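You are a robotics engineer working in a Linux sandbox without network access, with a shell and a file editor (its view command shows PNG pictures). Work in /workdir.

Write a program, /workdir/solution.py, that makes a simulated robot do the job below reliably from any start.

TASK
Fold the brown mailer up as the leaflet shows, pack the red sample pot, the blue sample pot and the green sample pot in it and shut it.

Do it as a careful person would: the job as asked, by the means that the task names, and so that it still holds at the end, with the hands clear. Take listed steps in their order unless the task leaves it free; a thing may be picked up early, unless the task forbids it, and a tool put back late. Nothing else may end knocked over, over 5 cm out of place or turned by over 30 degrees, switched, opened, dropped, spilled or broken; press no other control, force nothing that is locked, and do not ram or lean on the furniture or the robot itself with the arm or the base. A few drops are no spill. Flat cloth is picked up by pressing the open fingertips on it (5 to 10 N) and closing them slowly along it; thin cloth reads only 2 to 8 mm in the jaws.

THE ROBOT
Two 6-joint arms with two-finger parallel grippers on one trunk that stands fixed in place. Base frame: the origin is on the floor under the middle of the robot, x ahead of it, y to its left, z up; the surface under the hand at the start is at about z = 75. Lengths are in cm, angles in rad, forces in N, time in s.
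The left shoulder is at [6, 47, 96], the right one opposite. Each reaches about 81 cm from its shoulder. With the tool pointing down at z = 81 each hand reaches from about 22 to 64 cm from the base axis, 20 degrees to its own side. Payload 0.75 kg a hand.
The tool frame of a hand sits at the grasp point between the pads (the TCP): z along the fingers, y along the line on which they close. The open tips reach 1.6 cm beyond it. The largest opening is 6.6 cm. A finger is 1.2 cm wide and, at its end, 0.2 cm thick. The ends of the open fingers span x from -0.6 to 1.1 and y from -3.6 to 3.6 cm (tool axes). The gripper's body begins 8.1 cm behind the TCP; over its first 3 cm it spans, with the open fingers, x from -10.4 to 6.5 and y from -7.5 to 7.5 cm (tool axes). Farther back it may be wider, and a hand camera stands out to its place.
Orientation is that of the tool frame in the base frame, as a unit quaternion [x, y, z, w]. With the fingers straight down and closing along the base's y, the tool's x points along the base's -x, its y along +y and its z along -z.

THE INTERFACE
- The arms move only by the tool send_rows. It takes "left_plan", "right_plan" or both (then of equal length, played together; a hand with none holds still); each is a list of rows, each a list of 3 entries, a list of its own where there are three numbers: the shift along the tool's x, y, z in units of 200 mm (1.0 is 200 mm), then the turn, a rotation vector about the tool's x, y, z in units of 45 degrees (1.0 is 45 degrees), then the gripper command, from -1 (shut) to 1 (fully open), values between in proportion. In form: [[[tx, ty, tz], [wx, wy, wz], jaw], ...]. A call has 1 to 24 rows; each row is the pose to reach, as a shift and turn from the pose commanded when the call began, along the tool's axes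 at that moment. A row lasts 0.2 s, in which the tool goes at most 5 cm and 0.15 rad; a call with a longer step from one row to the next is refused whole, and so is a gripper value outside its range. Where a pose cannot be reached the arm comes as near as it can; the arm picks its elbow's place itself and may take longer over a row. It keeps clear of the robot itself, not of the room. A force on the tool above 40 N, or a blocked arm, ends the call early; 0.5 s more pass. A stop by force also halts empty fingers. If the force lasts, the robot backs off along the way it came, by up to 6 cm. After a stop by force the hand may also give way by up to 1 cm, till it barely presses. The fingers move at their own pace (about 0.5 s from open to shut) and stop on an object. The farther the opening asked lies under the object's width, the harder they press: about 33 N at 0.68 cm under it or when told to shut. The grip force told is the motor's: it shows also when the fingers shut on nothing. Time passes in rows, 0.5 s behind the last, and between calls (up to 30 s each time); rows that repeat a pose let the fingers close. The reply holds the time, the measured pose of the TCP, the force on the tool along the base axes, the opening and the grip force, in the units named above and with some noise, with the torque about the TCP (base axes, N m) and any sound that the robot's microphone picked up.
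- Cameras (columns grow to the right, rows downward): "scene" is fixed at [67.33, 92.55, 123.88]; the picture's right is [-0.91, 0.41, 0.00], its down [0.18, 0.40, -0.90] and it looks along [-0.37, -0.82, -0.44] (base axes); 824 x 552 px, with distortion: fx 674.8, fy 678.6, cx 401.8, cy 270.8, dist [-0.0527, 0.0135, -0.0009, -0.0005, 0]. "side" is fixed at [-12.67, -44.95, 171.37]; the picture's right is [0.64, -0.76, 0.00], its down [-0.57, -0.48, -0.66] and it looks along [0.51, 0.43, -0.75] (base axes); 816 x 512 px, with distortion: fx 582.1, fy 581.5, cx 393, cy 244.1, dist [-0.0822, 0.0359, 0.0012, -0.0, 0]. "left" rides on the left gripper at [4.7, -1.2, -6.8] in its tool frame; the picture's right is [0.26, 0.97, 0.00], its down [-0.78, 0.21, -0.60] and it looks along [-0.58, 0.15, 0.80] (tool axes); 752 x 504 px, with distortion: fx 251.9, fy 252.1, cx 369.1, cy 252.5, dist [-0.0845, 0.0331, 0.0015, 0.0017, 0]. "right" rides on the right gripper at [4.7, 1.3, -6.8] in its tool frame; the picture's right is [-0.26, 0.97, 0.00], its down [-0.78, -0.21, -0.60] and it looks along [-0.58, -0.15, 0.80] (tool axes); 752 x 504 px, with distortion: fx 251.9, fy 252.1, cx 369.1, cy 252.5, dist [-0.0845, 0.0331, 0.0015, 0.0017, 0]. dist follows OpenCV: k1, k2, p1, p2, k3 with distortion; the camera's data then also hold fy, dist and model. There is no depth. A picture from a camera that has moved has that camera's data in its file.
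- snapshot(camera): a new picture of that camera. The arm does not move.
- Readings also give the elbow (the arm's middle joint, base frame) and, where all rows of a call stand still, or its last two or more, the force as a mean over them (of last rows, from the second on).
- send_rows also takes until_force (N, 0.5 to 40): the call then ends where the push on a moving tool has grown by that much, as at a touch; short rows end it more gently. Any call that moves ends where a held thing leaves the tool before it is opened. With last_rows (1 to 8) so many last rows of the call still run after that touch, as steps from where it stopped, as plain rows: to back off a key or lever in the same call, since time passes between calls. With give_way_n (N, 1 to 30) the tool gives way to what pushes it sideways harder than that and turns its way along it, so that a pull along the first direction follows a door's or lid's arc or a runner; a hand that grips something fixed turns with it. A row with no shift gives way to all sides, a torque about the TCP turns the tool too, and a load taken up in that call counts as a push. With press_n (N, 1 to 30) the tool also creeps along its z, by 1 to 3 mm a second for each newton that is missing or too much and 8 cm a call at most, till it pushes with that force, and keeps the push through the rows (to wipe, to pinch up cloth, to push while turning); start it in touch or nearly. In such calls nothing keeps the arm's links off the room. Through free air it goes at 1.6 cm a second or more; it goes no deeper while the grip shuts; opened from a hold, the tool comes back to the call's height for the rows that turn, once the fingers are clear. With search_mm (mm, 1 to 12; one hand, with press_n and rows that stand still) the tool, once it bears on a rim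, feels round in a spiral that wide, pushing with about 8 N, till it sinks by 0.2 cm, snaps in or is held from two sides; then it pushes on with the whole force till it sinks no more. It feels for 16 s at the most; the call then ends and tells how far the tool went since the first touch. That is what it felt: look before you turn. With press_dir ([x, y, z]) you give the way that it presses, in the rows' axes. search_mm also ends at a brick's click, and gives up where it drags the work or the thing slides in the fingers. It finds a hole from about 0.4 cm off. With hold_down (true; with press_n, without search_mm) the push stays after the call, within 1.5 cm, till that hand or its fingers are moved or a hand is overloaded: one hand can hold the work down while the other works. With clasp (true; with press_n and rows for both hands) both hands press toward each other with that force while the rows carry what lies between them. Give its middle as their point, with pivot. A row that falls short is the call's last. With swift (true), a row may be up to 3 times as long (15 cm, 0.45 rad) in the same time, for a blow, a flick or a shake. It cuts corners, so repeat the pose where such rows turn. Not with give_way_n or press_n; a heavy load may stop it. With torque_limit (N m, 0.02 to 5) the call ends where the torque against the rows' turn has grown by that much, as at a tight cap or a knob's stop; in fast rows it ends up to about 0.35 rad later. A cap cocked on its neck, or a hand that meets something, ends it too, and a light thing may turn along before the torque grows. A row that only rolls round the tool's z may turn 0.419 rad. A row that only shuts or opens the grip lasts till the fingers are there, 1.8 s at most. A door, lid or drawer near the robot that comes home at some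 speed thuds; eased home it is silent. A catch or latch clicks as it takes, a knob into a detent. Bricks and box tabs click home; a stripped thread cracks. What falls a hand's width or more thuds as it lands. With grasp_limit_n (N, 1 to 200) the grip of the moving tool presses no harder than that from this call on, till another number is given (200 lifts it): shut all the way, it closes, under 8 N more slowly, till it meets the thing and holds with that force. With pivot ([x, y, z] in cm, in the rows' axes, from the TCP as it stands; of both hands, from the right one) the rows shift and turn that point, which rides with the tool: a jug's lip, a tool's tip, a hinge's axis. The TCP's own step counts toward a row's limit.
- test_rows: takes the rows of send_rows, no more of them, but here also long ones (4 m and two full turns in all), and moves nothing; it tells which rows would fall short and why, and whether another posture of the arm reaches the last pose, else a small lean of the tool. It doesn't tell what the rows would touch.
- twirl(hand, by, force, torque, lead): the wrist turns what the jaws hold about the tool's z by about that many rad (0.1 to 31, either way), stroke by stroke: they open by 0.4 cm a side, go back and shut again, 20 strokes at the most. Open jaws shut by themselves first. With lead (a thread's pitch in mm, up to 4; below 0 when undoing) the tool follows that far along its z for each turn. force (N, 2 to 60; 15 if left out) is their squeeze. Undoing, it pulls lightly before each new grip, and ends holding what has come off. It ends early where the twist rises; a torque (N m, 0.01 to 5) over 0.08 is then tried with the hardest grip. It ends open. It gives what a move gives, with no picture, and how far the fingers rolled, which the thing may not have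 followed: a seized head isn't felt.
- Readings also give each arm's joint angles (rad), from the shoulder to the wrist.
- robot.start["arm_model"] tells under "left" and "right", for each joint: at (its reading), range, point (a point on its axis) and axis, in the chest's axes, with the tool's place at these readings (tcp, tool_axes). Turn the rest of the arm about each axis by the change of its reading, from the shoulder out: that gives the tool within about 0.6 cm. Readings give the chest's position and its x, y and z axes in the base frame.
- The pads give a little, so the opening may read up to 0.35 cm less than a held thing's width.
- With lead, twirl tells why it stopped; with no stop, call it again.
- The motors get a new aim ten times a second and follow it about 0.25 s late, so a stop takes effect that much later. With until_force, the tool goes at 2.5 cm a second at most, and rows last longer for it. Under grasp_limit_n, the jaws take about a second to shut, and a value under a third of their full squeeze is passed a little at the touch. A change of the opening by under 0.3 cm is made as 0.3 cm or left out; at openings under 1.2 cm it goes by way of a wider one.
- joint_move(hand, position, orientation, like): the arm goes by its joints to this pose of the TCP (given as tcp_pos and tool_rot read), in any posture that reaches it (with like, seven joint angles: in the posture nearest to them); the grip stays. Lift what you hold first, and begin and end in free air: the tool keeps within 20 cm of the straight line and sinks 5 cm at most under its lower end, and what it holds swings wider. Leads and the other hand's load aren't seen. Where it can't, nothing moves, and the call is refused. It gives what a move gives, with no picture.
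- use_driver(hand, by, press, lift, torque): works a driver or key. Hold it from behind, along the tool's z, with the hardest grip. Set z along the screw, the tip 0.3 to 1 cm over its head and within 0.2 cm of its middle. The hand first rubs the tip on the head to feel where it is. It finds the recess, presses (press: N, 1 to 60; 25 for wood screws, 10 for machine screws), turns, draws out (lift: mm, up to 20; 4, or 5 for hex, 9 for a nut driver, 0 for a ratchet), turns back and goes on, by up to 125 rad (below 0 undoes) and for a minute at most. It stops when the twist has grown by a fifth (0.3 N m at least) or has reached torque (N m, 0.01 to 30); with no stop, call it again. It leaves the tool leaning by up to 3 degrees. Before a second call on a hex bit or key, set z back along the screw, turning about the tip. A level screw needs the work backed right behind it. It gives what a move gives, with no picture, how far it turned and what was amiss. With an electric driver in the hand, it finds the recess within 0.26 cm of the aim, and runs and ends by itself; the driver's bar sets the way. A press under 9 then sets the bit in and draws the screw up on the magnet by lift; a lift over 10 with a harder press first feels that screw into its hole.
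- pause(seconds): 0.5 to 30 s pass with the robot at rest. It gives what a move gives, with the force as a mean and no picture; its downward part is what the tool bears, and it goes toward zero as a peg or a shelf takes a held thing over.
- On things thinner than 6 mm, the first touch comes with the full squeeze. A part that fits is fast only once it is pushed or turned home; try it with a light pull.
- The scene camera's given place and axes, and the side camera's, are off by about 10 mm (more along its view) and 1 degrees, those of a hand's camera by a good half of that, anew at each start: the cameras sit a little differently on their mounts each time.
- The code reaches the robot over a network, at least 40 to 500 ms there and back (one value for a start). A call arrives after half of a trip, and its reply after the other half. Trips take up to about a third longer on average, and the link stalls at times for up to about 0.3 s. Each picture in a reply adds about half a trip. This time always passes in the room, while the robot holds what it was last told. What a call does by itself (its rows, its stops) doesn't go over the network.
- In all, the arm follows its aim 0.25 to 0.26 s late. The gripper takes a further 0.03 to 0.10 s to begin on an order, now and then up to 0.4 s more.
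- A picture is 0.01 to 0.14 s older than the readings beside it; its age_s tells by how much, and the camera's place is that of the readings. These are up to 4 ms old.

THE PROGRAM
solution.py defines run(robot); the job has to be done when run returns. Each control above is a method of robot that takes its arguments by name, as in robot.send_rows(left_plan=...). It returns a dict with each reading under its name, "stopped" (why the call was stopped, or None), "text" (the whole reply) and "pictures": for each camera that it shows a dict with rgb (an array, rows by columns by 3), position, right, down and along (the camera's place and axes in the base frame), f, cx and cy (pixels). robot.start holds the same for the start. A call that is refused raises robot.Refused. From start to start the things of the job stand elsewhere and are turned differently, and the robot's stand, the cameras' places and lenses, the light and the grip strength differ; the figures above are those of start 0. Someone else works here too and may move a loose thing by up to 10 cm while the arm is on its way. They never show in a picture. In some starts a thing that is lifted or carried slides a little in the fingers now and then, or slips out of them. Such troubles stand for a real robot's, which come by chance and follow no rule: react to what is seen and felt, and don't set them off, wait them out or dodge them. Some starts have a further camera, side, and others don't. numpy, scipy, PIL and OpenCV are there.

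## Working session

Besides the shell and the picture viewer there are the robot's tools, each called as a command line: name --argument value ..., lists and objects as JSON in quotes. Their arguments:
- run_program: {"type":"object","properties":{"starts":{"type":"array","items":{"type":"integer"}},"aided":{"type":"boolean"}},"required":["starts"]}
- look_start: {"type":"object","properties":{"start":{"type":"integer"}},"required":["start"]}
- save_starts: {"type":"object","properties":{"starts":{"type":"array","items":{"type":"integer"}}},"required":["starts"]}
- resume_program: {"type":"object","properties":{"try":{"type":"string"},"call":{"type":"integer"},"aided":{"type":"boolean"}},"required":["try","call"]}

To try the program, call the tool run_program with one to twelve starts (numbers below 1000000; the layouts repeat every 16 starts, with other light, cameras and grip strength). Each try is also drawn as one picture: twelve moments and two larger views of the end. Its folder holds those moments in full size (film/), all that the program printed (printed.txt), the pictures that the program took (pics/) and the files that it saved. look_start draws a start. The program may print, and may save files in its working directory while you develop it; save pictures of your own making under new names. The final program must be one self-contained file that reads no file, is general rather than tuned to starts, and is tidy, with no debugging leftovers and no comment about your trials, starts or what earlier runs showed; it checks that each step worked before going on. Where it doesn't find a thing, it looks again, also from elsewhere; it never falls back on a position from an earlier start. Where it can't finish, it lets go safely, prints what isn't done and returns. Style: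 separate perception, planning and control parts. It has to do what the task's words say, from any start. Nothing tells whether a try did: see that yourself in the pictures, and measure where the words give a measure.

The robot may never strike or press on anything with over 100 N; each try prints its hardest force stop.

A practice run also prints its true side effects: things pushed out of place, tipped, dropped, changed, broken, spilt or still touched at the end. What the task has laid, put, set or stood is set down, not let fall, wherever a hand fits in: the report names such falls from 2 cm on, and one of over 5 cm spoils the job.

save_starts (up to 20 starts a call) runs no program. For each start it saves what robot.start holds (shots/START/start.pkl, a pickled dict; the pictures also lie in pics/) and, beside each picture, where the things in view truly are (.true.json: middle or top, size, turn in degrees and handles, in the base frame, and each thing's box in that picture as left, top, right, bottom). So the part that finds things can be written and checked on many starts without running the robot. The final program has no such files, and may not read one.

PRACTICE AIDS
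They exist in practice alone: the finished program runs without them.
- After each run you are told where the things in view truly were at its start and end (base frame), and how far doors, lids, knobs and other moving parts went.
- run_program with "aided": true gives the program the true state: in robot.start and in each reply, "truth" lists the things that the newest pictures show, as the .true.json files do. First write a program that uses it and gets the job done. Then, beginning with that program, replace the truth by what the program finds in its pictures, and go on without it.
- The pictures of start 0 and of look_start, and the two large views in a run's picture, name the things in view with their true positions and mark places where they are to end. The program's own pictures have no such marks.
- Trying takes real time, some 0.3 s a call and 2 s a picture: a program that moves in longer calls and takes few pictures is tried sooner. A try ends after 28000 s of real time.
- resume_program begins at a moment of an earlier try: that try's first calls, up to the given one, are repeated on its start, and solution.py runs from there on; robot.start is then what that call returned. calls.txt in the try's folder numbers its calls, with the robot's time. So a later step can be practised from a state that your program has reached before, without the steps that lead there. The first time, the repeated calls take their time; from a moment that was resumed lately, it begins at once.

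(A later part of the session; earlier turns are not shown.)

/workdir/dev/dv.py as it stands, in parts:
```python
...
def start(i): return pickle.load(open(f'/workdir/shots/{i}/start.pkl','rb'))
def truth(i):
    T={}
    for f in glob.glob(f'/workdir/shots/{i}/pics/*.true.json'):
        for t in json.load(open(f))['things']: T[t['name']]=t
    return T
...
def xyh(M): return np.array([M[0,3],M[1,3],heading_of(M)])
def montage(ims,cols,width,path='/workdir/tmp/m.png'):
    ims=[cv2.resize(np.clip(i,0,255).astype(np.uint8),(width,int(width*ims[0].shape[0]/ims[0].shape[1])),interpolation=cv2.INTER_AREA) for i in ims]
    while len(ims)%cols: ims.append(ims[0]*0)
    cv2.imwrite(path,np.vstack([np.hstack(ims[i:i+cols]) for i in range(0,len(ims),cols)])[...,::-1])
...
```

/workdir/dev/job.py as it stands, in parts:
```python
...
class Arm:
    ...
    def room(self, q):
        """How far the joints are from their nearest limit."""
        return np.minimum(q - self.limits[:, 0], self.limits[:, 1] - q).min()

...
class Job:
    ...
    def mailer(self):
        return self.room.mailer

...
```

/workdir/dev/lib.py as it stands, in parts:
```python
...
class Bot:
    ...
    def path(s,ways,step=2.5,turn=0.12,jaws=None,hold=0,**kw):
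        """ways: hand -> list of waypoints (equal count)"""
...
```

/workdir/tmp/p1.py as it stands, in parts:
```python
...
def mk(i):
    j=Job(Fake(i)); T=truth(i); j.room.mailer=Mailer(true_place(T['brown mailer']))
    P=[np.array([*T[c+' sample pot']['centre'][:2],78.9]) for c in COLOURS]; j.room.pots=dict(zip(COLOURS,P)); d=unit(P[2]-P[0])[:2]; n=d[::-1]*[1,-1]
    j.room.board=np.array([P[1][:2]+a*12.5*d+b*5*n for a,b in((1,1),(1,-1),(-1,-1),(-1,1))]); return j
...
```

```bash
cd /workdir && sed -n 266,318p src/c_see.py; for s in 36 37 39 42 45 38 40; do echo "#### $s"; grep -v "^  \[.*settle" runs/068_start$s/log.txt | cut -c1-210 | head -32; done
```

```text
FREE_EDGES = free_edges()


def covered(mailer, eye, points):
    """Which points the mailer's own panels hide from the eye."""
    hidden = np.zeros(len(points), bool)
    for name, panel in PANELS.items():
        local = apply(inverse(mailer.frames[name]), np.vstack([points, eye]))
        start, rays = local[:-1], local[-1] - local[:-1]
        behind = (start[:, 2] * local[-1, 2] < 0) & (np.abs(start[:, 2]) > 0.1)
        hits = start[behind, None, :2] - (start[behind, 2] / rays[behind, 2])[:, None, None] * rays[behind, None, :2]
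        sides, to_hits = np.roll(panel.corners, -1, 0) - panel.corners, hits - panel.corners
        turns = sides[:, 0] * to_hits[..., 1] - sides[:, 1] * to_hits[..., 0]
        hidden[behind] |= (turns > 0).all(1) | (turns < 0).all(1)
    return hidden


def edge_support(view, mailer, camera, names):
    """How much of the named panels' cut edges (cm) the picture shows, less what it should show and doesn't."""
    points, along, inside = (np.vstack(parts) for parts in zip(*(
        (apply(T, edges[0]), edges[1] @ T[:3, :3].T, apply(T, edges[2]))
        for T, edges in ((mailer.frames[name], FREE_EDGES[name]) for name in names))))
    pixels, normals, size = view.normals(points, along, camera)
    line = pixels[:, None] + np.arange(-2, 3.0)[:, None] * normals[:, None]
    contrast = np.abs((sample(view.slope, line) * normals[:, None]).sum(2)) @ [0.4, 0.8, 1, 0.8, 0.4]
    card, bare = (sample(image, view.project(inside, camera)) for image in (view.card, view.bare))
    length = 0.5 * size * apply(inverse(camera), points)[:, 2] / view.focal[0]
    support = np.clip(length, 0, 0.5) * (card * (np.minimum(contrast / 0.16, 1) - 0.5) - 0.5 * bare)
    return support[~covered(mailer, camera[:3, 3], points)].sum()


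def search_mailer(view, guess, span, turn, step):
    """Slides and turns the model over the table till it covers the most brown."""
    evidence = cv2.GaussianBlur(view.card.astype(np.float32) - view.bare, (0, 0), 2)
    points = guess.points(rims=False)[::3] - guess.place[:3, 3]
    steps = np.arange(-span, span + 0.01, step)
    centres = guess.place[:3, 3] + at_height(np.stack(np.meshgrid(steps, steps), -1).reshape(-1, 2), 0)
    best = (-np.inf, None)
    for angle in np.arange(-turn, turn + 0.01, 4 * step):
        R = rot_z(np.radians(angle))
        scores = sample(evidence, view.project(centres[:, None] + points @ R.T)).mean(1)
        if scores.max() > best[0]:
            best = (scores.max(), pose(R @ guess.place[:3, :3], centres[scores.argmax()]))
    return guess.placed(best[1])


def best_shown(view, mailer, camera, shapes, names):
    """The mailer in that one of the shapes in which the named panels show best; in doubt it stays as it is."""
    def merit(shape):
        change = max((abs(angle - mailer.angles[name]) for name, angle in shape.items()), default=0)
        return edge_support(view, mailer.folded(shape), camera, names) - min(0.1 * change, 1.0 + 0.01 * change)
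    return mailer.folded(max([{}, *shapes], key=merit))
#### 36
== tmax done: call 1 t=1 cpu=0
  [2] fit#1 m=1.00 e=206 [29.  16.8 65.8]  | TRUE [30.0, 18.4, 75.1] 65.0 tilt0 
  offsets [-0.8  0.2 -0.3  2.5 -0.4 -0. ] [-1.  -0.2  0.2  2.1  0.4  0.5] [30.24 18.26 65.1 ] misfit 1.2 | TRUE [30.0, 18.4, 75.1] 65.0 tilt0 
== step0 done: call 50 t=70 cpu=4
== step1 done: call 55 t=76 cpu=1
  place [39. 22.  0.]
  [68] look#2 m=1.00 e=186 [31.5 17.6 60.4] z75.1 tilt [0. 0.] front=-3 | TRUE [31.2, 17.9, 75.2] 60.0 tilt0 
  [81] look#3 m=0.99 e=187 [32.5 17.9 53.8] z75.1 tilt [0. 0.] front=-4 | TRUE [32.2, 18.2, 75.1] 53.0 tilt0 
  [94] look#4 m=0.99 e=180 [33.2 18.  46.6] z75.1 tilt [0.  0.1] front=-4 | TRUE [33.0, 18.2, 75.2] 46.0 tilt0 
  [107] look#5 m=1.00 e=214 [35.4 20.5 35.9] z75.1 tilt [0.  0.1] front=-2 | TRUE [35.3, 20.7, 75.2] 35.0 tilt0 
  [113] send_rows stopped in row 11 (left hand): the force on the tool passed its limit at 40 N (the readings are from after the stop); the commanded pose is now the measured one []
Trouble: a move was stopped: stopped in row 11 (left hand): the force on the tool passed its limit at 40 N (the readings are from after the stop); the commanded pose is now the measured one.
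  !! [113] t=159 raise_wall>slide>drag>g>follow>play
   TRUE [35.5, 22.6, 75.2] 29.0 tilt0 
  [121] look#7 m=1.00 e=221 [35.7 22.4 29.7] z75.2 tilt [-0.  0.]  | TRUE [35.5, 22.6, 75.2] 29.0 tilt0 
  place [39. 22.  0.]
  [139] look#8 m=1.00 e=220 [35.2 22.5 16.2] z75.2 tilt [0. 0.] front=2 | TRUE [35.0, 22.7, 75.2] 16.0 tilt0 
  [152] look#9 m=1.00 e=219 [37.5 21.7  7.1] z75.2 tilt [0. 0.] front=2 | TRUE [37.4, 22.0, 75.2] 7.0 tilt0 
  [165] look#10 m=1.00 e=219 [38.6 22.1  2.4] z75.2 tilt [0. 0.] front=2 | TRUE [38.4, 22.3, 75.2] 2.0 tilt0 
  [172] look#11 m=1.00 e=212 [38.4 21.8  2.8] z75.2 tilt [0. 0.] front=2 | TRUE [38.3, 22.0, 75.2] 2.0 tilt0 
  [187] look#12 m=1.00 e=226 [38.7 21.4  1.9] z75.2 tilt [0. 0.] front=3 lbe=62 | TRUE [38.5, 21.5, 75.2] 2.0 tilt0 lbe=60
  [191] joint_move None ['the left forearm leant on something, up to 5 N']
  [192] joint_move stopped (left hand): the arm was blocked (forearm on something outside); the commanded pose is now the measured one ['the left forearm leant on something, up to 33 N']
Trouble: the left arm did not get to its posture.
  !! [192] t=280 raise_wall>swing_wall>reach>begin>travel>jump
   TRUE [38.5, 21.5, 75.2] 2.0 tilt0 lbe=60
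  [197] send_rows None ['the left forearm leant on something, up to 5 N']
  [200] joint_move stopped (left hand): the force on the tool passed its limit at 40 N (the readings are from after the stop); the commanded pose is now the measured one []
  [204] look#14 m=0.99 e=221 [38.7 21.3  2.1] z75.2 tilt [0. 0.] front=4 lbe=61 | TRUE [38.5, 21.6, 75.2] 2.0 tilt0 lbe=60
  place [38.74 21.3   2.15]
  [215] look#15 m=0.99 e=208 [38.6 20.8  2.3] z75.1 tilt [0. 0.] front=3 lbe=61 | TRUE [38.4, 21.1, 75.2] 2.0 tilt0 lbe=60
  [218] joint_move None ['the left forearm leant on something, up to 5 N']
#### 37
== tmax done: call 1 t=1 cpu=0
  [2] fit#1 m=1.00 e=267 [31.4 16.8 -2.5]  | TRUE [30.9, 19.9, 75.1] -2.0 tilt0 
  offsets [-0.9  0.4 -0.4  2.8  0.9 -1.8] [ 0.5  0.8 -0.3 -2.2  1.1 -1.4] [30.64 19.72 -1.96] misfit 1.1 | TRUE [30.9, 19.9, 75.1] -2.0 tilt0 
== step0 done: call 45 t=61 cpu=3
== step1 done: call 50 t=66 cpu=1
  place [35.  14.5  0. ]
  [56] send_rows stopped in row 3 (left hand): the force on the tool passed its limit at 40 N (the readings are from after the stop); the commanded pose is now the measured one []
Trouble: a move was stopped: stopped in row 3 (left hand): the force on the tool passed its limit at 40 N (the readings are from after the stop); the commanded pose is now the measured one.
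  !! [56] t=78 raise_wall>slide>drag>g>follow>play
   TRUE [31.4, 19.5, 75.1] -2.0 tilt0 
  [64] look#3 m=1.00 e=212 [31.  19.3 -1.7] z75.2 tilt [ 0. -0.]  | TRUE [31.4, 19.5, 75.1] -2.0 tilt0 
  place [35.  14.5  0. ]
  [74] send_rows stopped in row 5 (left hand): the force on the tool passed its limit at 40 N (the readings are from after the stop); the commanded pose is now the measured one []
Trouble: a move was stopped: stopped in row 5 (left hand): the force on the tool passed its limit at 40 N (the readings are from after the stop); the commanded pose is now the measured one.
  !! [74] t=102 raise_wall>slide>drag>g>follow>play
   TRUE [32.3, 18.8, 75.2] -1.0 tilt0 
  [82] look#5 m=1.00 e=219 [32.  18.4 -0.9] z75.1 tilt [0. 0.]  | TRUE [32.4, 18.7, 75.2] -1.0 tilt0 
  place [35.  14.5  0. ]
  [99] look#6 m=1.00 e=230 [35.  14.3 -0.7] z75.1 tilt [0. 0.]  | TRUE [35.3, 14.7, 75.1] -1.0 tilt0 
  [106] look#7 m=1.00 e=220 [35.  14.  -0.5] z75.1 tilt [-0.  0.]  | TRUE [35.1, 14.4, 75.2] -1.0 tilt0 
  [121] look#8 m=1.00 e=238 [35.  13.8 -1.3] z75.1 tilt [-0.  0.] lbe=46 | TRUE [35.3, 14.1, 75.2] -2.0 tilt0 lbe=47
  [128] grip F=31 l tip [ 8.4 10.3  1.3] err [-0.2  0.   0.2] felt [-1.  0.  1.] w 0.18
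  [148] look#9 m=1.00 e=261 [34.8 13.4 -0.8] z75.1 tilt [0. 0.] back=88 lbe=8 rbe=-5 | TRUE [34.9, 13.6, 75.2] -1.0 tilt0 back=87 lbe=6 rbe=-18
== step2 done: call 149 t=256 cpu=15
  place [ 45.  19. -10.]
  [158] grip F=30 l tip [ 6.5  6.7 12.5] err [-0.1  0.1 -0.1] felt [-0.  1.  0.] w 0.18
  [171] look#10 m=1.00 e=255 [45.4 19.  -9.7] z75.1 tilt [-0.  0.] back=89 lbe=8 rbe=-5 | TRUE [45.4, 19.2, 75.1] -10.0 tilt0 back=88 lbe=6 rbe=-18
  [179] look#11 m=1.00 e=262 [45.3 18.8 -9.8] z75.1 tilt [-0.  0.] back=89 lbe=8 rbe=-5 | TRUE [45.3, 19.1, 75.2] -10.0 tilt0 back=88 lbe=6 rbe=-18
  [196] look#12 m=0.99 e=185 [45.  18.6 -9.5] z75.1 tilt [-0.  0.] front=4 back=88 lbe=8 lfe=50 rbe=-5 | TRUE [45.2, 18.7, 75.2] -10.0 tilt0 back=88 lbe=6 lfe=58 rbe=-18
  [205] grip F=31 l tip [-8.1 10.3  1.5] err [ 0.  -0.1  0.2] felt [ 1. -1. -1.] w 0.18
  [224] look#13 m=0.96 e=230 [44.6 18.  -9.2] z75.1 tilt [-0.  0.] front=-46 back=76 lbe=3 lfe=14 lw=-2 rbe=-18 rfe=18 rw=-6 | TRUE [44.7, 18.3, 75.2] -9.0 tilt0 front=89 back=73 lbe=6 lfe=6 rbe=-17 rfe=-16
Trouble: the front wall does not stay up.
#### 39
== tmax done: call 1 t=1 cpu=0
  [2] fit#1 m=0.00 e=0 [ 10.  43. 156.]  | TRUE [40.5, 14.2, 75.1] 36.0 tilt0 
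  [3] fit#2 m=1.00 e=249 [40.7 14.  35.2]  | TRUE [40.5, 14.2, 75.1] 36.0 tilt0 
  offsets [-1.1  0.4 -0.8  4.1 -0.6 -0.4] [-0.8  0.3 -0.1  0.4  0.7 -2. ] [40.99 13.88 35.81] misfit 1.2 | TRUE [40.5, 14.2, 75.1] 36.0 tilt0 
== step0 done: call 48 t=71 cpu=5
== step1 done: call 53 t=77 cpu=1
  place [33. 13. -7.]
  [66] look#3 m=1.00 e=211 [41.  15.6 25.2] z75.1 tilt [-0.  0.]  | TRUE [40.6, 16.0, 75.2] 25.0 tilt0 
  [79] look#4 m=1.00 e=221 [40.5 15.4 21.6] z75.1 tilt [0. 0.] front=2 | TRUE [40.0, 15.8, 75.2] 22.0 tilt0 
  [92] look#5 m=1.00 e=219 [40.2 15.  19.1] z75.1 tilt [0. 0.] front=2 | TRUE [39.7, 15.4, 75.2] 19.0 tilt0 
  [104] look#6 m=1.00 e=220 [39.9 14.7 17.4] z75.1 tilt [0. 0.] front=2 | TRUE [39.4, 15.1, 75.2] 17.0 tilt0 
  [117] look#7 m=1.00 e=217 [39.5 14.4 15.8] z75.1 tilt [0. 0.] front=3 | TRUE [39.0, 14.8, 75.2] 16.0 tilt0 
  [129] look#8 m=1.00 e=220 [39.6 14.2 14.9] z75.1 tilt [0. 0.] front=2 | TRUE [39.0, 14.5, 75.2] 15.0 tilt0 
  [142] look#9 m=1.00 e=216 [39.2 14.  14.3] z75.1 tilt [0. 0.] front=2 | TRUE [38.7, 14.4, 75.2] 14.0 tilt0 
  [155] look#10 m=1.00 e=216 [38.9 13.9 13.6] z75.1 tilt [0. 0.] front=3 | TRUE [38.5, 14.3, 75.1] 14.0 tilt0 
  [168] look#11 m=1.00 e=213 [38.9 13.9 13.5] z75.1 tilt [0. 0.] front=3 | TRUE [38.4, 14.3, 75.2] 13.0 tilt0 
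Trouble: the mailer does not slide to its place.
  !! [168] t=256 raise_wall>slide
   TRUE [38.4, 14.3, 75.2] 13.0 tilt0 
  [173] look#13 m=1.00 e=223 [38.8 13.9 13.4] z75.1 tilt [0. 0.] front=3 | TRUE [38.4, 14.3, 75.2] 13.0 tilt0 
  place [38.83 13.92 13.45]
  [185] look#14 m=1.00 e=218 [38.6 13.6 14.3] z75.1 tilt [0. 0.] front=2 | TRUE [38.2, 14.0, 75.2] 14.0 tilt0 
  [200] look#15 m=1.00 e=242 [38.7 13.1 13.4] z75.1 tilt [0. 0.] front=3 lbe=48 | TRUE [38.3, 13.6, 75.2] 14.0 tilt0 lbe=46
  [206] grip F=34 l tip [ 8.2 10.3  1.3] err [-0.   0.   0.2] felt [ 0. -0. -0.] w 0.18
  [227] look#16 m=1.00 e=252 [38.5 12.3 15. ] z75.1 tilt [0. 0.] back=87 lbe=5 rbe=-15 | TRUE [37.9, 12.8, 75.2] 15.0 tilt0 back=87 lbe=6 rbe=-18
== step2 done: call 228 t=395 cpu=13
  place [ 45.  19. -10.]
  [235] grip F=33 l tip [ 6.7  6.6 12.6] err [-0.2  0.2 -0.2] felt [-1.  1.  1.] w 0.18
  [246] look#17 m=1.00 e=240 [44.9 18.8 -9.7] z75.1 tilt [-0.  0.] front=1 back=89 lbe=5 rbe=-15 | TRUE [44.3, 19.3, 75.2] -10.0 tilt0 back=88 lbe=6 rbe=-18
  [253] look#18 m=1.00 e=253 [44.7 18.7 -9. ] z75.1 tilt [-0.   0.1] back=88 lbe=5 rbe=-15 | TRUE [44.0, 19.2, 75.2] -9.0 tilt0 back=87 lbe=6 rbe=-18
  [269] look#19 m=0.99 e=199 [44.2 18.4 -8.3] z75.2 tilt [-0.   0.1] front=3 back=88 lbe=5 lfe=50 rbe=-15 | TRUE [43.8, 18.9, 75.2] -9.0 tilt0 back=87 lbe=6 lfe=58 rbe=-18
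  [274] grip F=33 l tip [-8.  10.4  1.7] err [-0.1 -0.2  0.1] felt [ 1. -1. -2.] w 0.18
#### 42
== tmax done: call 1 t=1 cpu=0
  [2] fit#1 m=0.98 e=250 [ 27.2  32.2 -10.8]  | TRUE [26.6, 32.2, 75.1] -11.0 tilt0 
  offsets [-0.4  0.7 -0.4  1.2  1.8 -2.7] [ 0.9  0.4  0.2 -1.9 -0.8 -1.4] [ 25.96  32.15 -10.71] misfit 1.7 | TRUE [26.6, 32.2, 75.1] -11.0 tilt0 
== step0 done: call 50 t=70 cpu=4
== step1 done: call 55 t=75 cpu=1
  place [39. 25.  0.]
  [61] send_rows stopped in row 6 (left hand): the force on the tool passed its limit at 40 N (the readings are from after the stop); the commanded pose is now the measured one []
Trouble: a move was stopped: stopped in row 6 (left hand): the force on the tool passed its limit at 40 N (the readings are from after the stop); the commanded pose is now the measured one.
  !! [61] t=84 raise_wall>slide>drag>g>follow>play
   TRUE [28.8, 30.8, 75.2] -9.0 tilt0 
  [69] look#3 m=1.00 e=213 [28.1 30.9 -8.4] z75.2 tilt [ 0. -0.]  | TRUE [28.8, 30.9, 75.2] -9.0 tilt0 
  place [39. 25.  0.]
  [87] look#4 m=1.00 e=236 [35.3 26.2 -0.6] z75.1 tilt [0. 0.] front=2 | TRUE [35.9, 26.3, 75.2] -1.0 tilt0 
  [101] look#5 m=1.00 e=233 [38.7 24.6  1.1] z75.1 tilt [0. 0.] front=2 | TRUE [39.3, 24.8, 75.2] 0.0 tilt0 
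  [108] look#6 m=1.00 e=228 [38.7 24.4  1.3] z75.1 tilt [0. 0.]  | TRUE [39.3, 24.5, 75.2] 1.0 tilt0 
  [123] look#7 m=1.00 e=249 [38.9 24.2  0.1] z75.1 tilt [0. 0.] lbe=11 | TRUE [39.6, 24.2, 75.2] 0.0 tilt0 lbe=7
  [138] look#8 m=1.00 e=250 [39.2 24.  -1. ] z75.1 tilt [0. 0.] lbe=61 | TRUE [39.9, 24.0, 75.2] -1.0 tilt0 lbe=59
  [146] grip F=23 l tip [8.2 9.9 1.8] err [ 0.1  0.  -0. ] felt [ 1. -0. -1.] w 0.19
  [165] look#9 m=1.00 e=276 [39.2 23.  -0.1] z75.1 tilt [-0. -0.] back=87 lbe=8 rbe=-5 | TRUE [39.7, 23.3, 75.2] -1.0 tilt0 back=87 lbe=6 rbe=-16
== step2 done: call 166 t=286 cpu=6
  place [47. 19. -3.]
  [171] grip F=23 l tip [ 6.6  6.7 12.4] err [0.  0.  0.1] felt [-1.  0.  1.] w 0.19
  [183] look#10 m=1.00 e=266 [47.2 19.  -2.8] z75.1 tilt [-0. -0.] back=87 lbe=8 rbe=-5 | TRUE [47.6, 19.2, 75.1] -4.0 tilt0 back=87 lbe=6 rbe=-16
  [191] look#11 m=1.00 e=267 [47.  18.6 -2.4] z75.1 tilt [-0. -0.] back=86 lbe=8 rbe=-5 | TRUE [47.5, 18.9, 75.2] -3.0 tilt0 back=86 lbe=6 rbe=-16
  [208] look#12 m=1.00 e=210 [46.9 18.3 -2. ] z75.1 tilt [-0. -0.] front=3 back=87 lbe=8 lfe=50 rbe=-5 | TRUE [47.4, 18.4, 75.2] -3.0 tilt0 back=86 lbe=6 lfe=58 rbe=-16
  [214] grip F=22 l tip [-7.9 10.4  1.6] err [-0.2 -0.2  0.2] felt [ 1. -1. -3.] w 0.23
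  [233] look#13 m=0.99 e=234 [46.4 17.6 -0.8] z75.1 tilt [-0.1 -0. ] front=90 back=75 lbe=8 lfe=7 rbe=-5 rfe=-16 | TRUE [46.8, 17.6, 75.2] -2.0 tilt0 front=89 back=75 lbe=6 lfe=6 rbe=-16 rfe=-15
== step3 done: call 234 t=435 cpu=4
  place [41.05 15.9  -7.  ]
  [239] grip F=23 l tip [-5.9  0.7  3.5] err [0.  0.1 0. ] felt [0. 0. 0.] w 0.19
  [244] look#14 m=0.99 e=225 [41.1 15.9 -8. ] z78.5 tilt [ -1.9 -12.6] front=89 back=78 lbe=8 lfe=7 lt=12 rbe=-5 rfe=-16 | TRUE [41.6, 15.9, 78.4] -8.0 tilt13 front=88 back=76 lbe=6 lfe=6 lo=3 lt=5 li=5 rbe=-16
  [256] pinched F=1.2 r tip [ 5.9 -7.2  2.9] err [-0.8  0.5 -0.2] felt [ 1.  3. -1.] w 1.22
#### 45
== tmax done: call 1 t=1 cpu=0
  [2] fit#1 m=0.99 e=246 [29.2  9.2 32.4]  | TRUE [28.3, 8.8, 75.1] 32.0 tilt0 
  offsets [-1.   0.3 -0.   1.3  2.4 -4.5] [-0.3  0.1 -0.2  1.9  1.1  2.7] [27.82  8.95 32.9 ] misfit 1.0 | TRUE [28.3, 8.8, 75.1] 32.0 tilt0 
== step0 done: call 55 t=86 cpu=4
== step1 done: call 63 t=96 cpu=2
  place [33. 13. -7.]
Trouble: the left arm has no room for its path.
  !! [63] t=96 raise_wall>slide>drag>begin
   TRUE [28.3, 8.8, 75.1] 32.0 tilt0 
  [68] look#3 m=1.00 e=234 [27.8  8.9 33.1] z75.2 tilt [0. 0.]  | TRUE [28.3, 8.8, 75.1] 32.0 tilt0 
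  place [33. 13. -7.]
Trouble: the left arm has no room for its path.
  !! [72] t=110 raise_wall>slide>drag>begin
   TRUE [28.3, 8.8, 75.1] 32.0 tilt0 
  [77] look#5 m=1.00 e=232 [27.8  8.9 33.1] z75.2 tilt [0. 0.]  | TRUE [28.3, 8.8, 75.1] 32.0 tilt0 
  place [33. 13. -7.]
Trouble: the left arm has no room for its path.
  !! [81] t=125 raise_wall>slide>drag>begin
   TRUE [28.3, 8.8, 75.1] 32.0 tilt0 
FAILED <function steps.<locals>.stage.<locals>.f at 0x7f67c2e14a40> Trouble('gave up') []
   TRUE [28.3, 8.8, 75.1] 32.0 tilt0 
#### 38
== tmax done: call 1 t=1 cpu=0
  [2] fit#1 m=1.00 e=322 [42.2 22.7  2.9]  | TRUE [42.1, 24.4, 75.1] 3.0 tilt0 
  offsets [-1.  -0.3  0.7  2.3 -0.4  1.4] [-0.5 -0.1  0.3  1.5  0.1  0.3] [42.02 24.52  3.32] misfit 1.0 | TRUE [42.1, 24.4, 75.1] 3.0 tilt0 
== step0 done: call 48 t=79 cpu=4
== step1 done: call 53 t=86 cpu=1
  place [39.  23.5  0. ]
  [66] look#2 m=1.00 e=206 [39.  23.8  0.7] z75.1 tilt [0. 0.] front=2 | TRUE [39.3, 23.8, 75.2] 0.0 tilt0 
  [73] look#3 m=1.00 e=202 [39.  23.5  1.1] z75.1 tilt [0. 0.] front=2 | TRUE [39.2, 23.4, 75.2] 1.0 tilt0 
  [87] look#4 m=1.00 e=212 [39.9 23.1 -1.8] z75.1 tilt [ 0. -0.] front=2 lbe=20 | TRUE [40.1, 22.9, 75.2] -2.0 tilt0 
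  [102] look#5 m=1.00 e=232 [40.2 22.9 -3. ] z75.1 tilt [ 0. -0.] front=2 lbe=35 | TRUE [40.5, 22.7, 75.2] -3.0 tilt0 lbe=34
  [116] look#6 m=1.00 e=233 [40.3 22.8 -3. ] z75.1 tilt [ 0. -0.] front=3 lbe=48 | TRUE [40.6, 22.7, 75.2] -3.0 tilt0 lbe=47
Trouble: the left arm has no room for its path.
  !! [116] t=220 raise_wall>swing_wall>reach>begin
   TRUE [40.6, 22.7, 75.2] -3.0 tilt0 lbe=47
  [125] look#8 m=1.00 e=236 [40.4 22.9 -2.9] z75.1 tilt [ 0. -0.] front=4 lbe=48 | TRUE [40.6, 22.7, 75.2] -3.0 tilt0 lbe=47
  place [39.  23.5  0. ]
  [142] look#9 m=1.00 e=202 [39.2 23.5 -1.1] z75.2 tilt [ 0. -0.] front=3 lbe=46 | TRUE [39.4, 23.5, 75.2] -1.0 tilt0 lbe=47
  [149] look#10 m=1.00 e=215 [39.1 23.4 -0.7] z75.2 tilt [ 0. -0.] front=3 lbe=45 | TRUE [39.3, 23.4, 75.2] -1.0 tilt0 lbe=47
  [156] grip F=33 l tip [ 8.3 10.2  1.5] err [-0.1  0.1  0. ] felt [ 0.  0. -0.] w 0.17
  [176] look#11 m=1.00 e=244 [38.7 22.4 -0.1] z75.2 tilt [0. 0.] back=87 lbe=8 rbe=-12 | TRUE [38.9, 22.5, 75.1] 0.0 tilt0 back=87 lbe=7 rbe=-18
== step2 done: call 177 t=352 cpu=7
  place [ 45.   23.5 -10. ]
  [184] grip F=33 l tip [ 6.7  6.8 12.4] err [-0.  -0.   0.1] felt [-0.  0.  0.] w 0.17
  [196] look#12 m=1.00 e=207 [ 45.1  23.6 -10.6] z75.1 tilt [-0.  0.] back=88 lbe=8 rbe=-12 | TRUE [45.1, 23.6, 75.1] -11.0 tilt0 back=88 lbe=7 rbe=-18
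  [203] look#13 m=0.99 e=215 [ 45.1  23.3 -10.3] z75.1 tilt [-0.  0.] back=88 lbe=8 rbe=-12 | TRUE [45.1, 23.3, 75.2] -11.0 tilt0 back=87 lbe=7 rbe=-18
  [220] look#14 m=0.98 e=199 [44.6 23.1 -9.5] z75.1 tilt [-0.  0.] front=3 back=88 lbe=8 lfe=50 rbe=-12 | TRUE [44.9, 22.9, 75.2] -10.0 tilt0 back=87 lbe=7 lfe=58 rbe=-18
  [227] grip F=32 l tip [-8.  10.2  1.7] err [-0.1 -0.   0. ] felt [ 0. -0. -1.] w 0.17
  [246] look#15 m=0.99 e=199 [44.3 22.3 -8.5] z75.1 tilt [-0.  0.] front=-47 back=74 lbe=8 lfe=-2 rbe=-12 rfe=7 | TRUE [44.2, 22.3, 75.2] -9.0 tilt0 front=89 back=73 lbe=6 lfe=6 rbe=-17 rfe=-17
Trouble: the front wall does not stay up.
  !! [246] t=514 raise_wall
   TRUE [44.2, 22.3, 75.2] -9.0 tilt0 front=89 back=73 lbe=6 lfe=6 rbe=-17 rfe=-17
  [253] look#17 m=0.87 e=173 [44.  22.4 -8.6] z75.2 tilt [0. 0.] front=-47 back=74 lbe=8 lfe=-2 rbe=-12 rfe=7 | TRUE [44.2, 22.3, 75.2] -9.0 tilt0 front=89 back=73 lbe=6 lfe=6 rbe=-17 rfe=-17
#### 40
== tmax done: call 1 t=1 cpu=0
  [2] fit#1 m=1.00 e=311 [41.5 24.1 39.4]  | TRUE [41.7, 24.4, 75.1] 39.0 tilt0 
  offsets [-0.3  0.4 -0.2 -3.   2.3  1.2] [-0.6  0.3 -0.2  4.4 -1.8 -1.8] [41.29 25.45 40.18] misfit 1.9 | TRUE [41.7, 24.4, 75.1] 39.0 tilt0 
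== step0 done: call 51 t=76 cpu=4
== step1 done: call 59 t=87 cpu=2
  place [35.  29.5 -7. ]
  [72] look#2 m=1.00 e=228 [40.4 27.6 37.4] z75.1 tilt [-0. -0.]  | TRUE [40.9, 26.7, 75.2] 36.0 tilt0 
  [85] look#3 m=1.00 e=198 [37.  30.8 23.6] z75.2 tilt [-0.  0.]  | TRUE [37.5, 29.8, 75.2] 23.0 tilt0 
  [98] look#4 m=1.00 e=220 [33.8 31.  10.4] z75.2 tilt [-0. -0.] front=3 | TRUE [34.5, 30.2, 75.2] 9.0 tilt0 
  [111] look#5 m=1.00 e=217 [33.2 30.2  2.5] z75.2 tilt [-0. -0.] front=4 | TRUE [33.8, 29.4, 75.2] 2.0 tilt0 
  [124] look#6 m=1.00 e=227 [34.  29.8 -3.5] z75.2 tilt [ 0. -0.] front=4 | TRUE [34.6, 29.0, 75.2] -5.0 tilt0 
  [136] look#7 m=1.00 e=237 [34.7 29.7 -6.2] z75.2 tilt [ 0. -0.] front=3 | TRUE [35.4, 28.8, 75.2] -7.0 tilt0 
  [143] look#8 m=1.00 e=229 [34.7 29.3 -6.2] z75.2 tilt [ 0.  -0.1] front=4 | TRUE [35.3, 28.5, 75.2] -7.0 tilt0 
  [158] look#9 m=1.00 e=250 [34.6 29.  -6.6] z75.2 tilt [ 0.  -0.1] front=5 lbe=61 | TRUE [35.3, 28.1, 75.2] -7.0 tilt0 lbe=60
  [166] grip F=25 l tip [8.4 9.9 1.8] err [-0.1 -0.   0. ] felt [-0. -0. -0.] w 0.19
  [185] look#10 m=1.00 e=265 [35.  28.3 -5.6] z75.2 tilt [ 0.  -0.1] back=87 lbe=7 rbe=-6 | TRUE [35.0, 27.5, 75.1] -7.0 tilt0 back=87 lbe=6 rbe=-16
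== step2 done: call 186 t=326 cpu=4
  place [ 41.   29.5 -17. ]
  [194] grip F=25 l tip [ 6.5  6.7 12.5] err [-0.   0.1 -0. ] felt [ 0.  0. -1.] w 0.21
  [206] look#11 m=0.99 e=237 [ 41.2  29.3 -17.2] z75.2 tilt [-0. -0.] back=88 lbe=7 rbe=-6 | TRUE [41.2, 28.5, 75.1] -18.0 tilt0 back=87 lbe=6 rbe=-16
  [213] look#12 m=0.99 e=254 [ 41.3  29.1 -17.4] z75.1 tilt [-0.  -0.1] back=88 lbe=7 rbe=-6 | TRUE [41.3, 28.2, 75.2] -19.0 tilt0 back=87 lbe=6 rbe=-16
  [230] look#13 m=0.98 e=174 [ 40.7  29.1 -17.3] z75.2 tilt [-0.  -0.1] front=4 back=88 lbe=7 lfe=50 rbe=-6 | TRUE [41.2, 28.0, 75.2] -19.0 tilt0 back=87 lbe=6 lfe=58 rbe=-16
  [236] grip F=25 l tip [-8.  10.3  1.6] err [-0.  -0.1  0.2] felt [ 1. -0. -1.] w 0.21
  [256] look#14 m=0.92 e=216 [ 40.7  28.4 -17.4] z75.1 tilt [-0.  -0.1] front=90 back=90 lid=-4 lbe=7 lfe=5 rfe=-16 | TRUE [40.8, 27.7, 75.2] -18.0 tilt0 front=89 back=72 lbe=6 lfe=6 rbe=-16 rfe=-15
  [259] look#15 m=1.00 e=230 [ 40.8  28.8 -17. ] z75.2 tilt [-0.  -0.1] front=89 back=73 lbe=7 lfe=6 rbe=-6 rfe=-17 | TRUE [40.8, 27.7, 75.2] -18.0 tilt0 front=89 back=72 lbe=6 lfe=6 rbe=-16 rfe=-15
== step3 done: call 260 t=497 cpu=8
Trouble: no room to work on the mailer.
  !! [260] t=497 fold_ear>tip_up>g>choose_place
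   TRUE [40.8, 27.7, 75.2] -18.0 tilt0 front=89 back=72 lbe=6 lfe=6 rbe=-16 rfe=-15
  [266] look#17 m=0.99 e=286 [ 40.3  28.8 -17.2] z75.2 tilt [-0. -0.] front=90 back=73 lbe=7 lfe=6 rbe=-6 rfe=-17 | TRUE [40.8, 27.7, 75.2] -18.0 tilt0 front=89 back=72 lbe=6 lfe=6 rbe=-16 rfe=-15
Trouble: no room to work on the mailer.
  !! [270] t=525 fold_ear>tip_up>g>choose_place
```

```bash
cd /workdir && for s in 37 39 42; do echo "### $s"; awk '$1>=50 && $1<=125' runs/068_start$s/trace.txt | grep -i "drag" | cut -c1-170 | head -24; done; cat tmp/p1.py; cat dev/dv.py | head -60; ls shots | head -30
```

```text
### 37
### 39
### 42
import sys; sys.path.insert(0,'/workdir/dev')
from dv import *
class Fake:
    def __init__(s,i): s.start=start(i)
def mk(i):
    j=Job(Fake(i)); T=truth(i); j.room.mailer=Mailer(true_place(T['brown mailer']))
    P=[np.array([*T[c+' sample pot']['centre'][:2],78.9]) for c in COLOURS]; j.room.pots=dict(zip(COLOURS,P)); d=unit(P[2]-P[0])[:2]; n=d[::-1]*[1,-1]
    j.room.board=np.array([P[1][:2]+a*12.5*d+b*5*n for a,b in((1,1),(1,-1),(-1,-1),(-1,1))]); return j
if __name__=='__main__':
  for i in (0,1,2,4,6,8,10):
    j=mk(i); s=f'{i}'
    for end in (1,-1):
        t0=time.time()
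        paths = [[ear_grasp(end, 0, 50, out=4.5, width=3), *wall_swing(end, 50)], [ear_lift(end, a) for a in (0, 45, 95)]]
        try:
            goal,hold=j.room.choose_place((39, 19, 0) if end > 0 else (43, 19, -10), [j.mailer.angles],j.right, strip_holds(), j.left, paths)
            s+=f' {xyh(goal)} v{hold[0].pose[1,3]} {j.room.work_margin(goal,j.right,hold,j.left,paths,0):.1f} {time.time()-t0:.0f}s'; s+=f' n{len(j.room.slide_route(goal))}'
            j.room.mailer=Mailer(goal,{'back':88})
        except Trouble as e: s+=f' {e} {time.time()-t0:.0f}s'
    print(s)
"""development helpers"""
import sys,pickle,json,glob,time,os
sys.path.insert(0,'/workdir/dev')
from job import *
np.set_printoptions(precision=2,suppress=True,linewidth=170)
def start(i): return pickle.load(open(f'/workdir/shots/{i}/start.pkl','rb'))
def truth(i):
    T={}
    for f in glob.glob(f'/workdir/shots/{i}/pics/*.true.json'):
        for t in json.load(open(f))['things']: T[t['name']]=t
    return T
def true_place(t): return on_table(*t['centre'][:2],t['yaw']+90)
def xyh(M): return np.array([M[0,3],M[1,3],heading_of(M)])
def montage(ims,cols,width,path='/workdir/tmp/m.png'):
    ims=[cv2.resize(np.clip(i,0,255).astype(np.uint8),(width,int(width*ims[0].shape[0]/ims[0].shape[1])),interpolation=cv2.INTER_AREA) for i in ims]
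    while len(ims)%cols: ims.append(ims[0]*0)
    cv2.imwrite(path,np.vstack([np.hstack(ims[i:i+cols]) for i in range(0,len(ims),cols)])[...,::-1])
def draw(v,m,cam=None,wire=True):
    cam=v.camera if cam is None else cam
    im=np.ascontiguousarray(np.clip(v.rgb*min(2.5,150/v.white),0,255).astype(np.uint8))
    if wire:
        for n,p in PANELS.items():
            c=in_front(apply(inverse(cam)@m.frames[n],at_height(p.corners,0)))
            if len(c)>2: cv2.polylines(im,[np.round(v.project(c,np.eye(4))*8).astype(np.int32)],True,(0,200,255),1,cv2.LINE_AA,3)
    _,W,p,n=outline(v,m,cam); e,ok=card_edges(v,p,n,3)
    for q,o in zip(p,ok): cv2.circle(im,tuple((q*8).astype(int)),9,(0,255,0) if o else (255,0,0),-1,cv2.LINE_AA,3)
    return im
def near(ways,angles,lim=0.8,rmin=0.0):
    """closest panel per gripper part"""
    m=Mailer(np.eye(4),angles); trees={n:cKDTree(m.points([n])) for n in PANELS}; out=[]
    for i,w in enumerate(ways):
        b=gripper_balls(w.pose,w.width); k=np.arange(len(b)); parts={'f+':(GRIPPER[:,4]>0)&(b[:,3]>rmin),'f-':(GRIPPER[:,4]<0)&(b[:,3]>rmin),'rail':(k>=FINGER_BALLS)&(k<FINGER_BALLS+14),'cam':(k>=FINGER_BALLS+14)&(k<FINGER_BALLS+18),'dum':(k>=FINGER_BALLS+18)&(k<FINGER_BALLS+23),'wr':k>=FINGER_BALLS+23}
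        s=[f'{p}/{n}:{g:.1f}' for p,sel in parts.items() for n,t in trees.items() if (g:=(t.query(b[sel,:3])[0]-b[sel,3]).min()-0.15)<lim]
        if s: print(i,*s)
def why(room,hand,ways,others=None):
    """components of a path's margin, for each posture"""
    for q in hand.arm.postures(ways[0].pose):
        c=np.full(5,99.); q0=q; msg=''
        for i,way in enumerate([ways[0],*subdivide(ways[0],ways[1:],5.0,0.3)]):
            f=hand.posture(way.pose,q)
            if f is None or np.abs(f-q).max()>0.9: msg=f'breaks at {i}: {q} -> {hand.arm.postures(way.pose)}'; break
            q=f; b=hand.arm.balls(q,way.width)
            c=np.minimum(c,[15*hand.within_limits(q),7*abs(q[4])-0.5,room.fixed_gap(b,False),room.FAR-(b[:,0]+b[:,3]).max(),99 if others is None else room.ball_gap(b,others)])
        print('  ',hand.name,q0.round(1),'lim/sing/fixed/far/other',c.round(1),msg[:150])
0
1
10
11
12
13
14
15
2
3
4
5
6
7
8
9awk: fatal: cannot open file `runs/068_start37/trace.txt' for reading: No such file or directory
awk: fatal: cannot open file `runs/068_start39/trace.txt' for reading: No such file or directory
awk: fatal: cannot open file `runs/068_start42/trace.txt' for reading: No such file or directory
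```

```bash
cd /workdir && grep -rl "press_n" --include=*.py --include=*.txt . | head; ls runs | tail -5; ls runs/072_start3 | head -30; grep -rh "press_n" --include=calls.txt runs | head -5
```

```text
068_start46
069_start3
070_start3
071_start3
072_start3
calls.txt
fail.pkl
film
film.png
log.txt
o001.jpg
pics
printed.txt
s275.pkl
s286.pkl
s311.pkl
settle.txt
solution.py
trace.txt
```

```bash
cd /workdir && cat > tmp/l.py <<'E'
import sys; sys.path.insert(0,'/workdir/tmp')
from p1 import *
for i in range(16):
    j=mk(i); T=truth(i)
    print(i,xyh(j.mailer.place).round(0),'pots',[p[:2].round(0).tolist() for p in j.room.pots.values()], 'side' in start(i)['pictures'], {k:(np.round(v['centre']).tolist(),v.get('size')) for k,v in T.items() if 'mailer' not in k and 'pot' not in k} if i in (0,4) else [ (k[:6],np.round(v['centre'][:2]).tolist()) for k,v in T.items() if k in('drip tray',) or 'leaflet' in k])
E
python3 tmp/l.py
```

```text
0 [ 29.  30. -30.] pots [[24.0, -1.0], [32.0, -1.0], [39.0, -1.0]] True {'sample board': ([32.0, -1.0, 75.0], [9.0, 25.0, 0.5]), 'old toothbrush': ([43.0, -21.0, 76.0], [19.0, 1.5, 1.7])}
1 [ 33.  17. -18.] pots [[37.0, -26.0], [35.0, -18.0], [33.0, -11.0]] True []
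2 [34. 27. -1.] pots [[35.0, -16.0], [36.0, -9.0], [36.0, -1.0]] True []
3 [42. 22.  0.] pots [[27.0, -13.0], [35.0, -12.0], [42.0, -11.0]] True []
4 [30. 18. 65.] pots [[45.0, -11.0], [50.0, -6.0], [55.0, -0.0]] True {'sample board': ([50.0, -6.0, 75.0], [9.0, 25.0, 0.5]), 'blue cold water paddle': ([50.0, 49.0, 95.0], None)}
5 [31. 20. -2.] pots [[28.0, -14.0], [36.0, -14.0], [43.0, -14.0]] True []
6 [42. 24.  3.] pots [[30.0, -6.0], [37.0, -6.0], [45.0, -7.0]] True []
7 [40. 14. 36.] pots [[39.0, -17.0], [34.0, -23.0], [30.0, -29.0]] True []
8 [42. 24. 39.] pots [[28.0, 0.0], [36.0, -1.0], [43.0, -1.0]] True []
9 [33. 17. 29.] pots [[28.0, -11.0], [36.0, -12.0], [43.0, -12.0]] True []
10 [ 27.  32. -11.] pots [[34.0, -3.0], [33.0, -10.0], [32.0, -18.0]] True []
11 [36. 10. 10.] pots [[37.0, -19.0], [44.0, -18.0], [52.0, -17.0]] True []
12 [38. 12.  7.] pots [[27.0, -23.0], [35.0, -22.0], [42.0, -22.0]] True []
13 [28.  9. 32.] pots [[28.0, -35.0], [26.0, -28.0], [24.0, -21.0]] True []
14 [30. 17.  5.] pots [[40.0, -12.0], [47.0, -13.0], [55.0, -14.0]] True []
15 [39. 15. 43.] pots [[27.0, -15.0], [35.0, -16.0], [42.0, -18.0]] True []
```

```bash
cd /workdir && python3 - <<'E'
import sys; sys.path.insert(0,'/workdir/dev')
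from dv import *
ims=[]
for i in (4,0,8,13):
    s=start(i)
    ims.append(cv2.resize(s['pictures']['scene']['rgb'],(824,552)))
montage(ims,2,760)
for i in (4,0):
    for k,v in truth(i).items():
        if 'mailer' not in k: print(i,k,{a:b for a,b in v.items() if a in('centre','size','yaw','top')})
E
grep -h "dispenser\|drip tray\|paddle\|cooler" runs/068_start3[2-9]/printed.txt | head -5
```

```text
4 red sample pot {'centre': [44.7, -11.2, 77.2], 'size': [3.8, 3.8, 3.4], 'yaw': -45.0}
4 blue sample pot {'centre': [50.0, -5.8, 77.2], 'size': [3.8, 3.8, 3.4], 'yaw': -45.0}
4 green sample pot {'centre': [55.2, -0.5, 77.2], 'size': [3.8, 3.8, 3.4], 'yaw': -45.0}
4 sample board {'centre': [50.0, -5.8, 75.2], 'size': [9.0, 25.0, 0.5], 'yaw': -45.0}
4 blue cold water paddle {'centre': [49.6, 49.3, 95.0]}
0 red sample pot {'centre': [24.1, -0.9, 77.2], 'size': [3.8, 3.8, 3.4], 'yaw': -91.0}
0 blue sample pot {'centre': [31.6, -1.0, 77.2], 'size': [3.8, 3.8, 3.4], 'yaw': -91.0}
0 green sample pot {'centre': [39.1, -1.2, 77.2], 'size': [3.8, 3.8, 3.4], 'yaw': -91.0}
0 sample board {'centre': [31.6, -1.0, 75.2], 'size': [9.0, 25.0, 0.5], 'yaw': -91.0}
0 old toothbrush {'centre': [43.0, -21.0, 75.8], 'size': [19.0, 1.5, 1.7], 'yaw': -86.0}
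```

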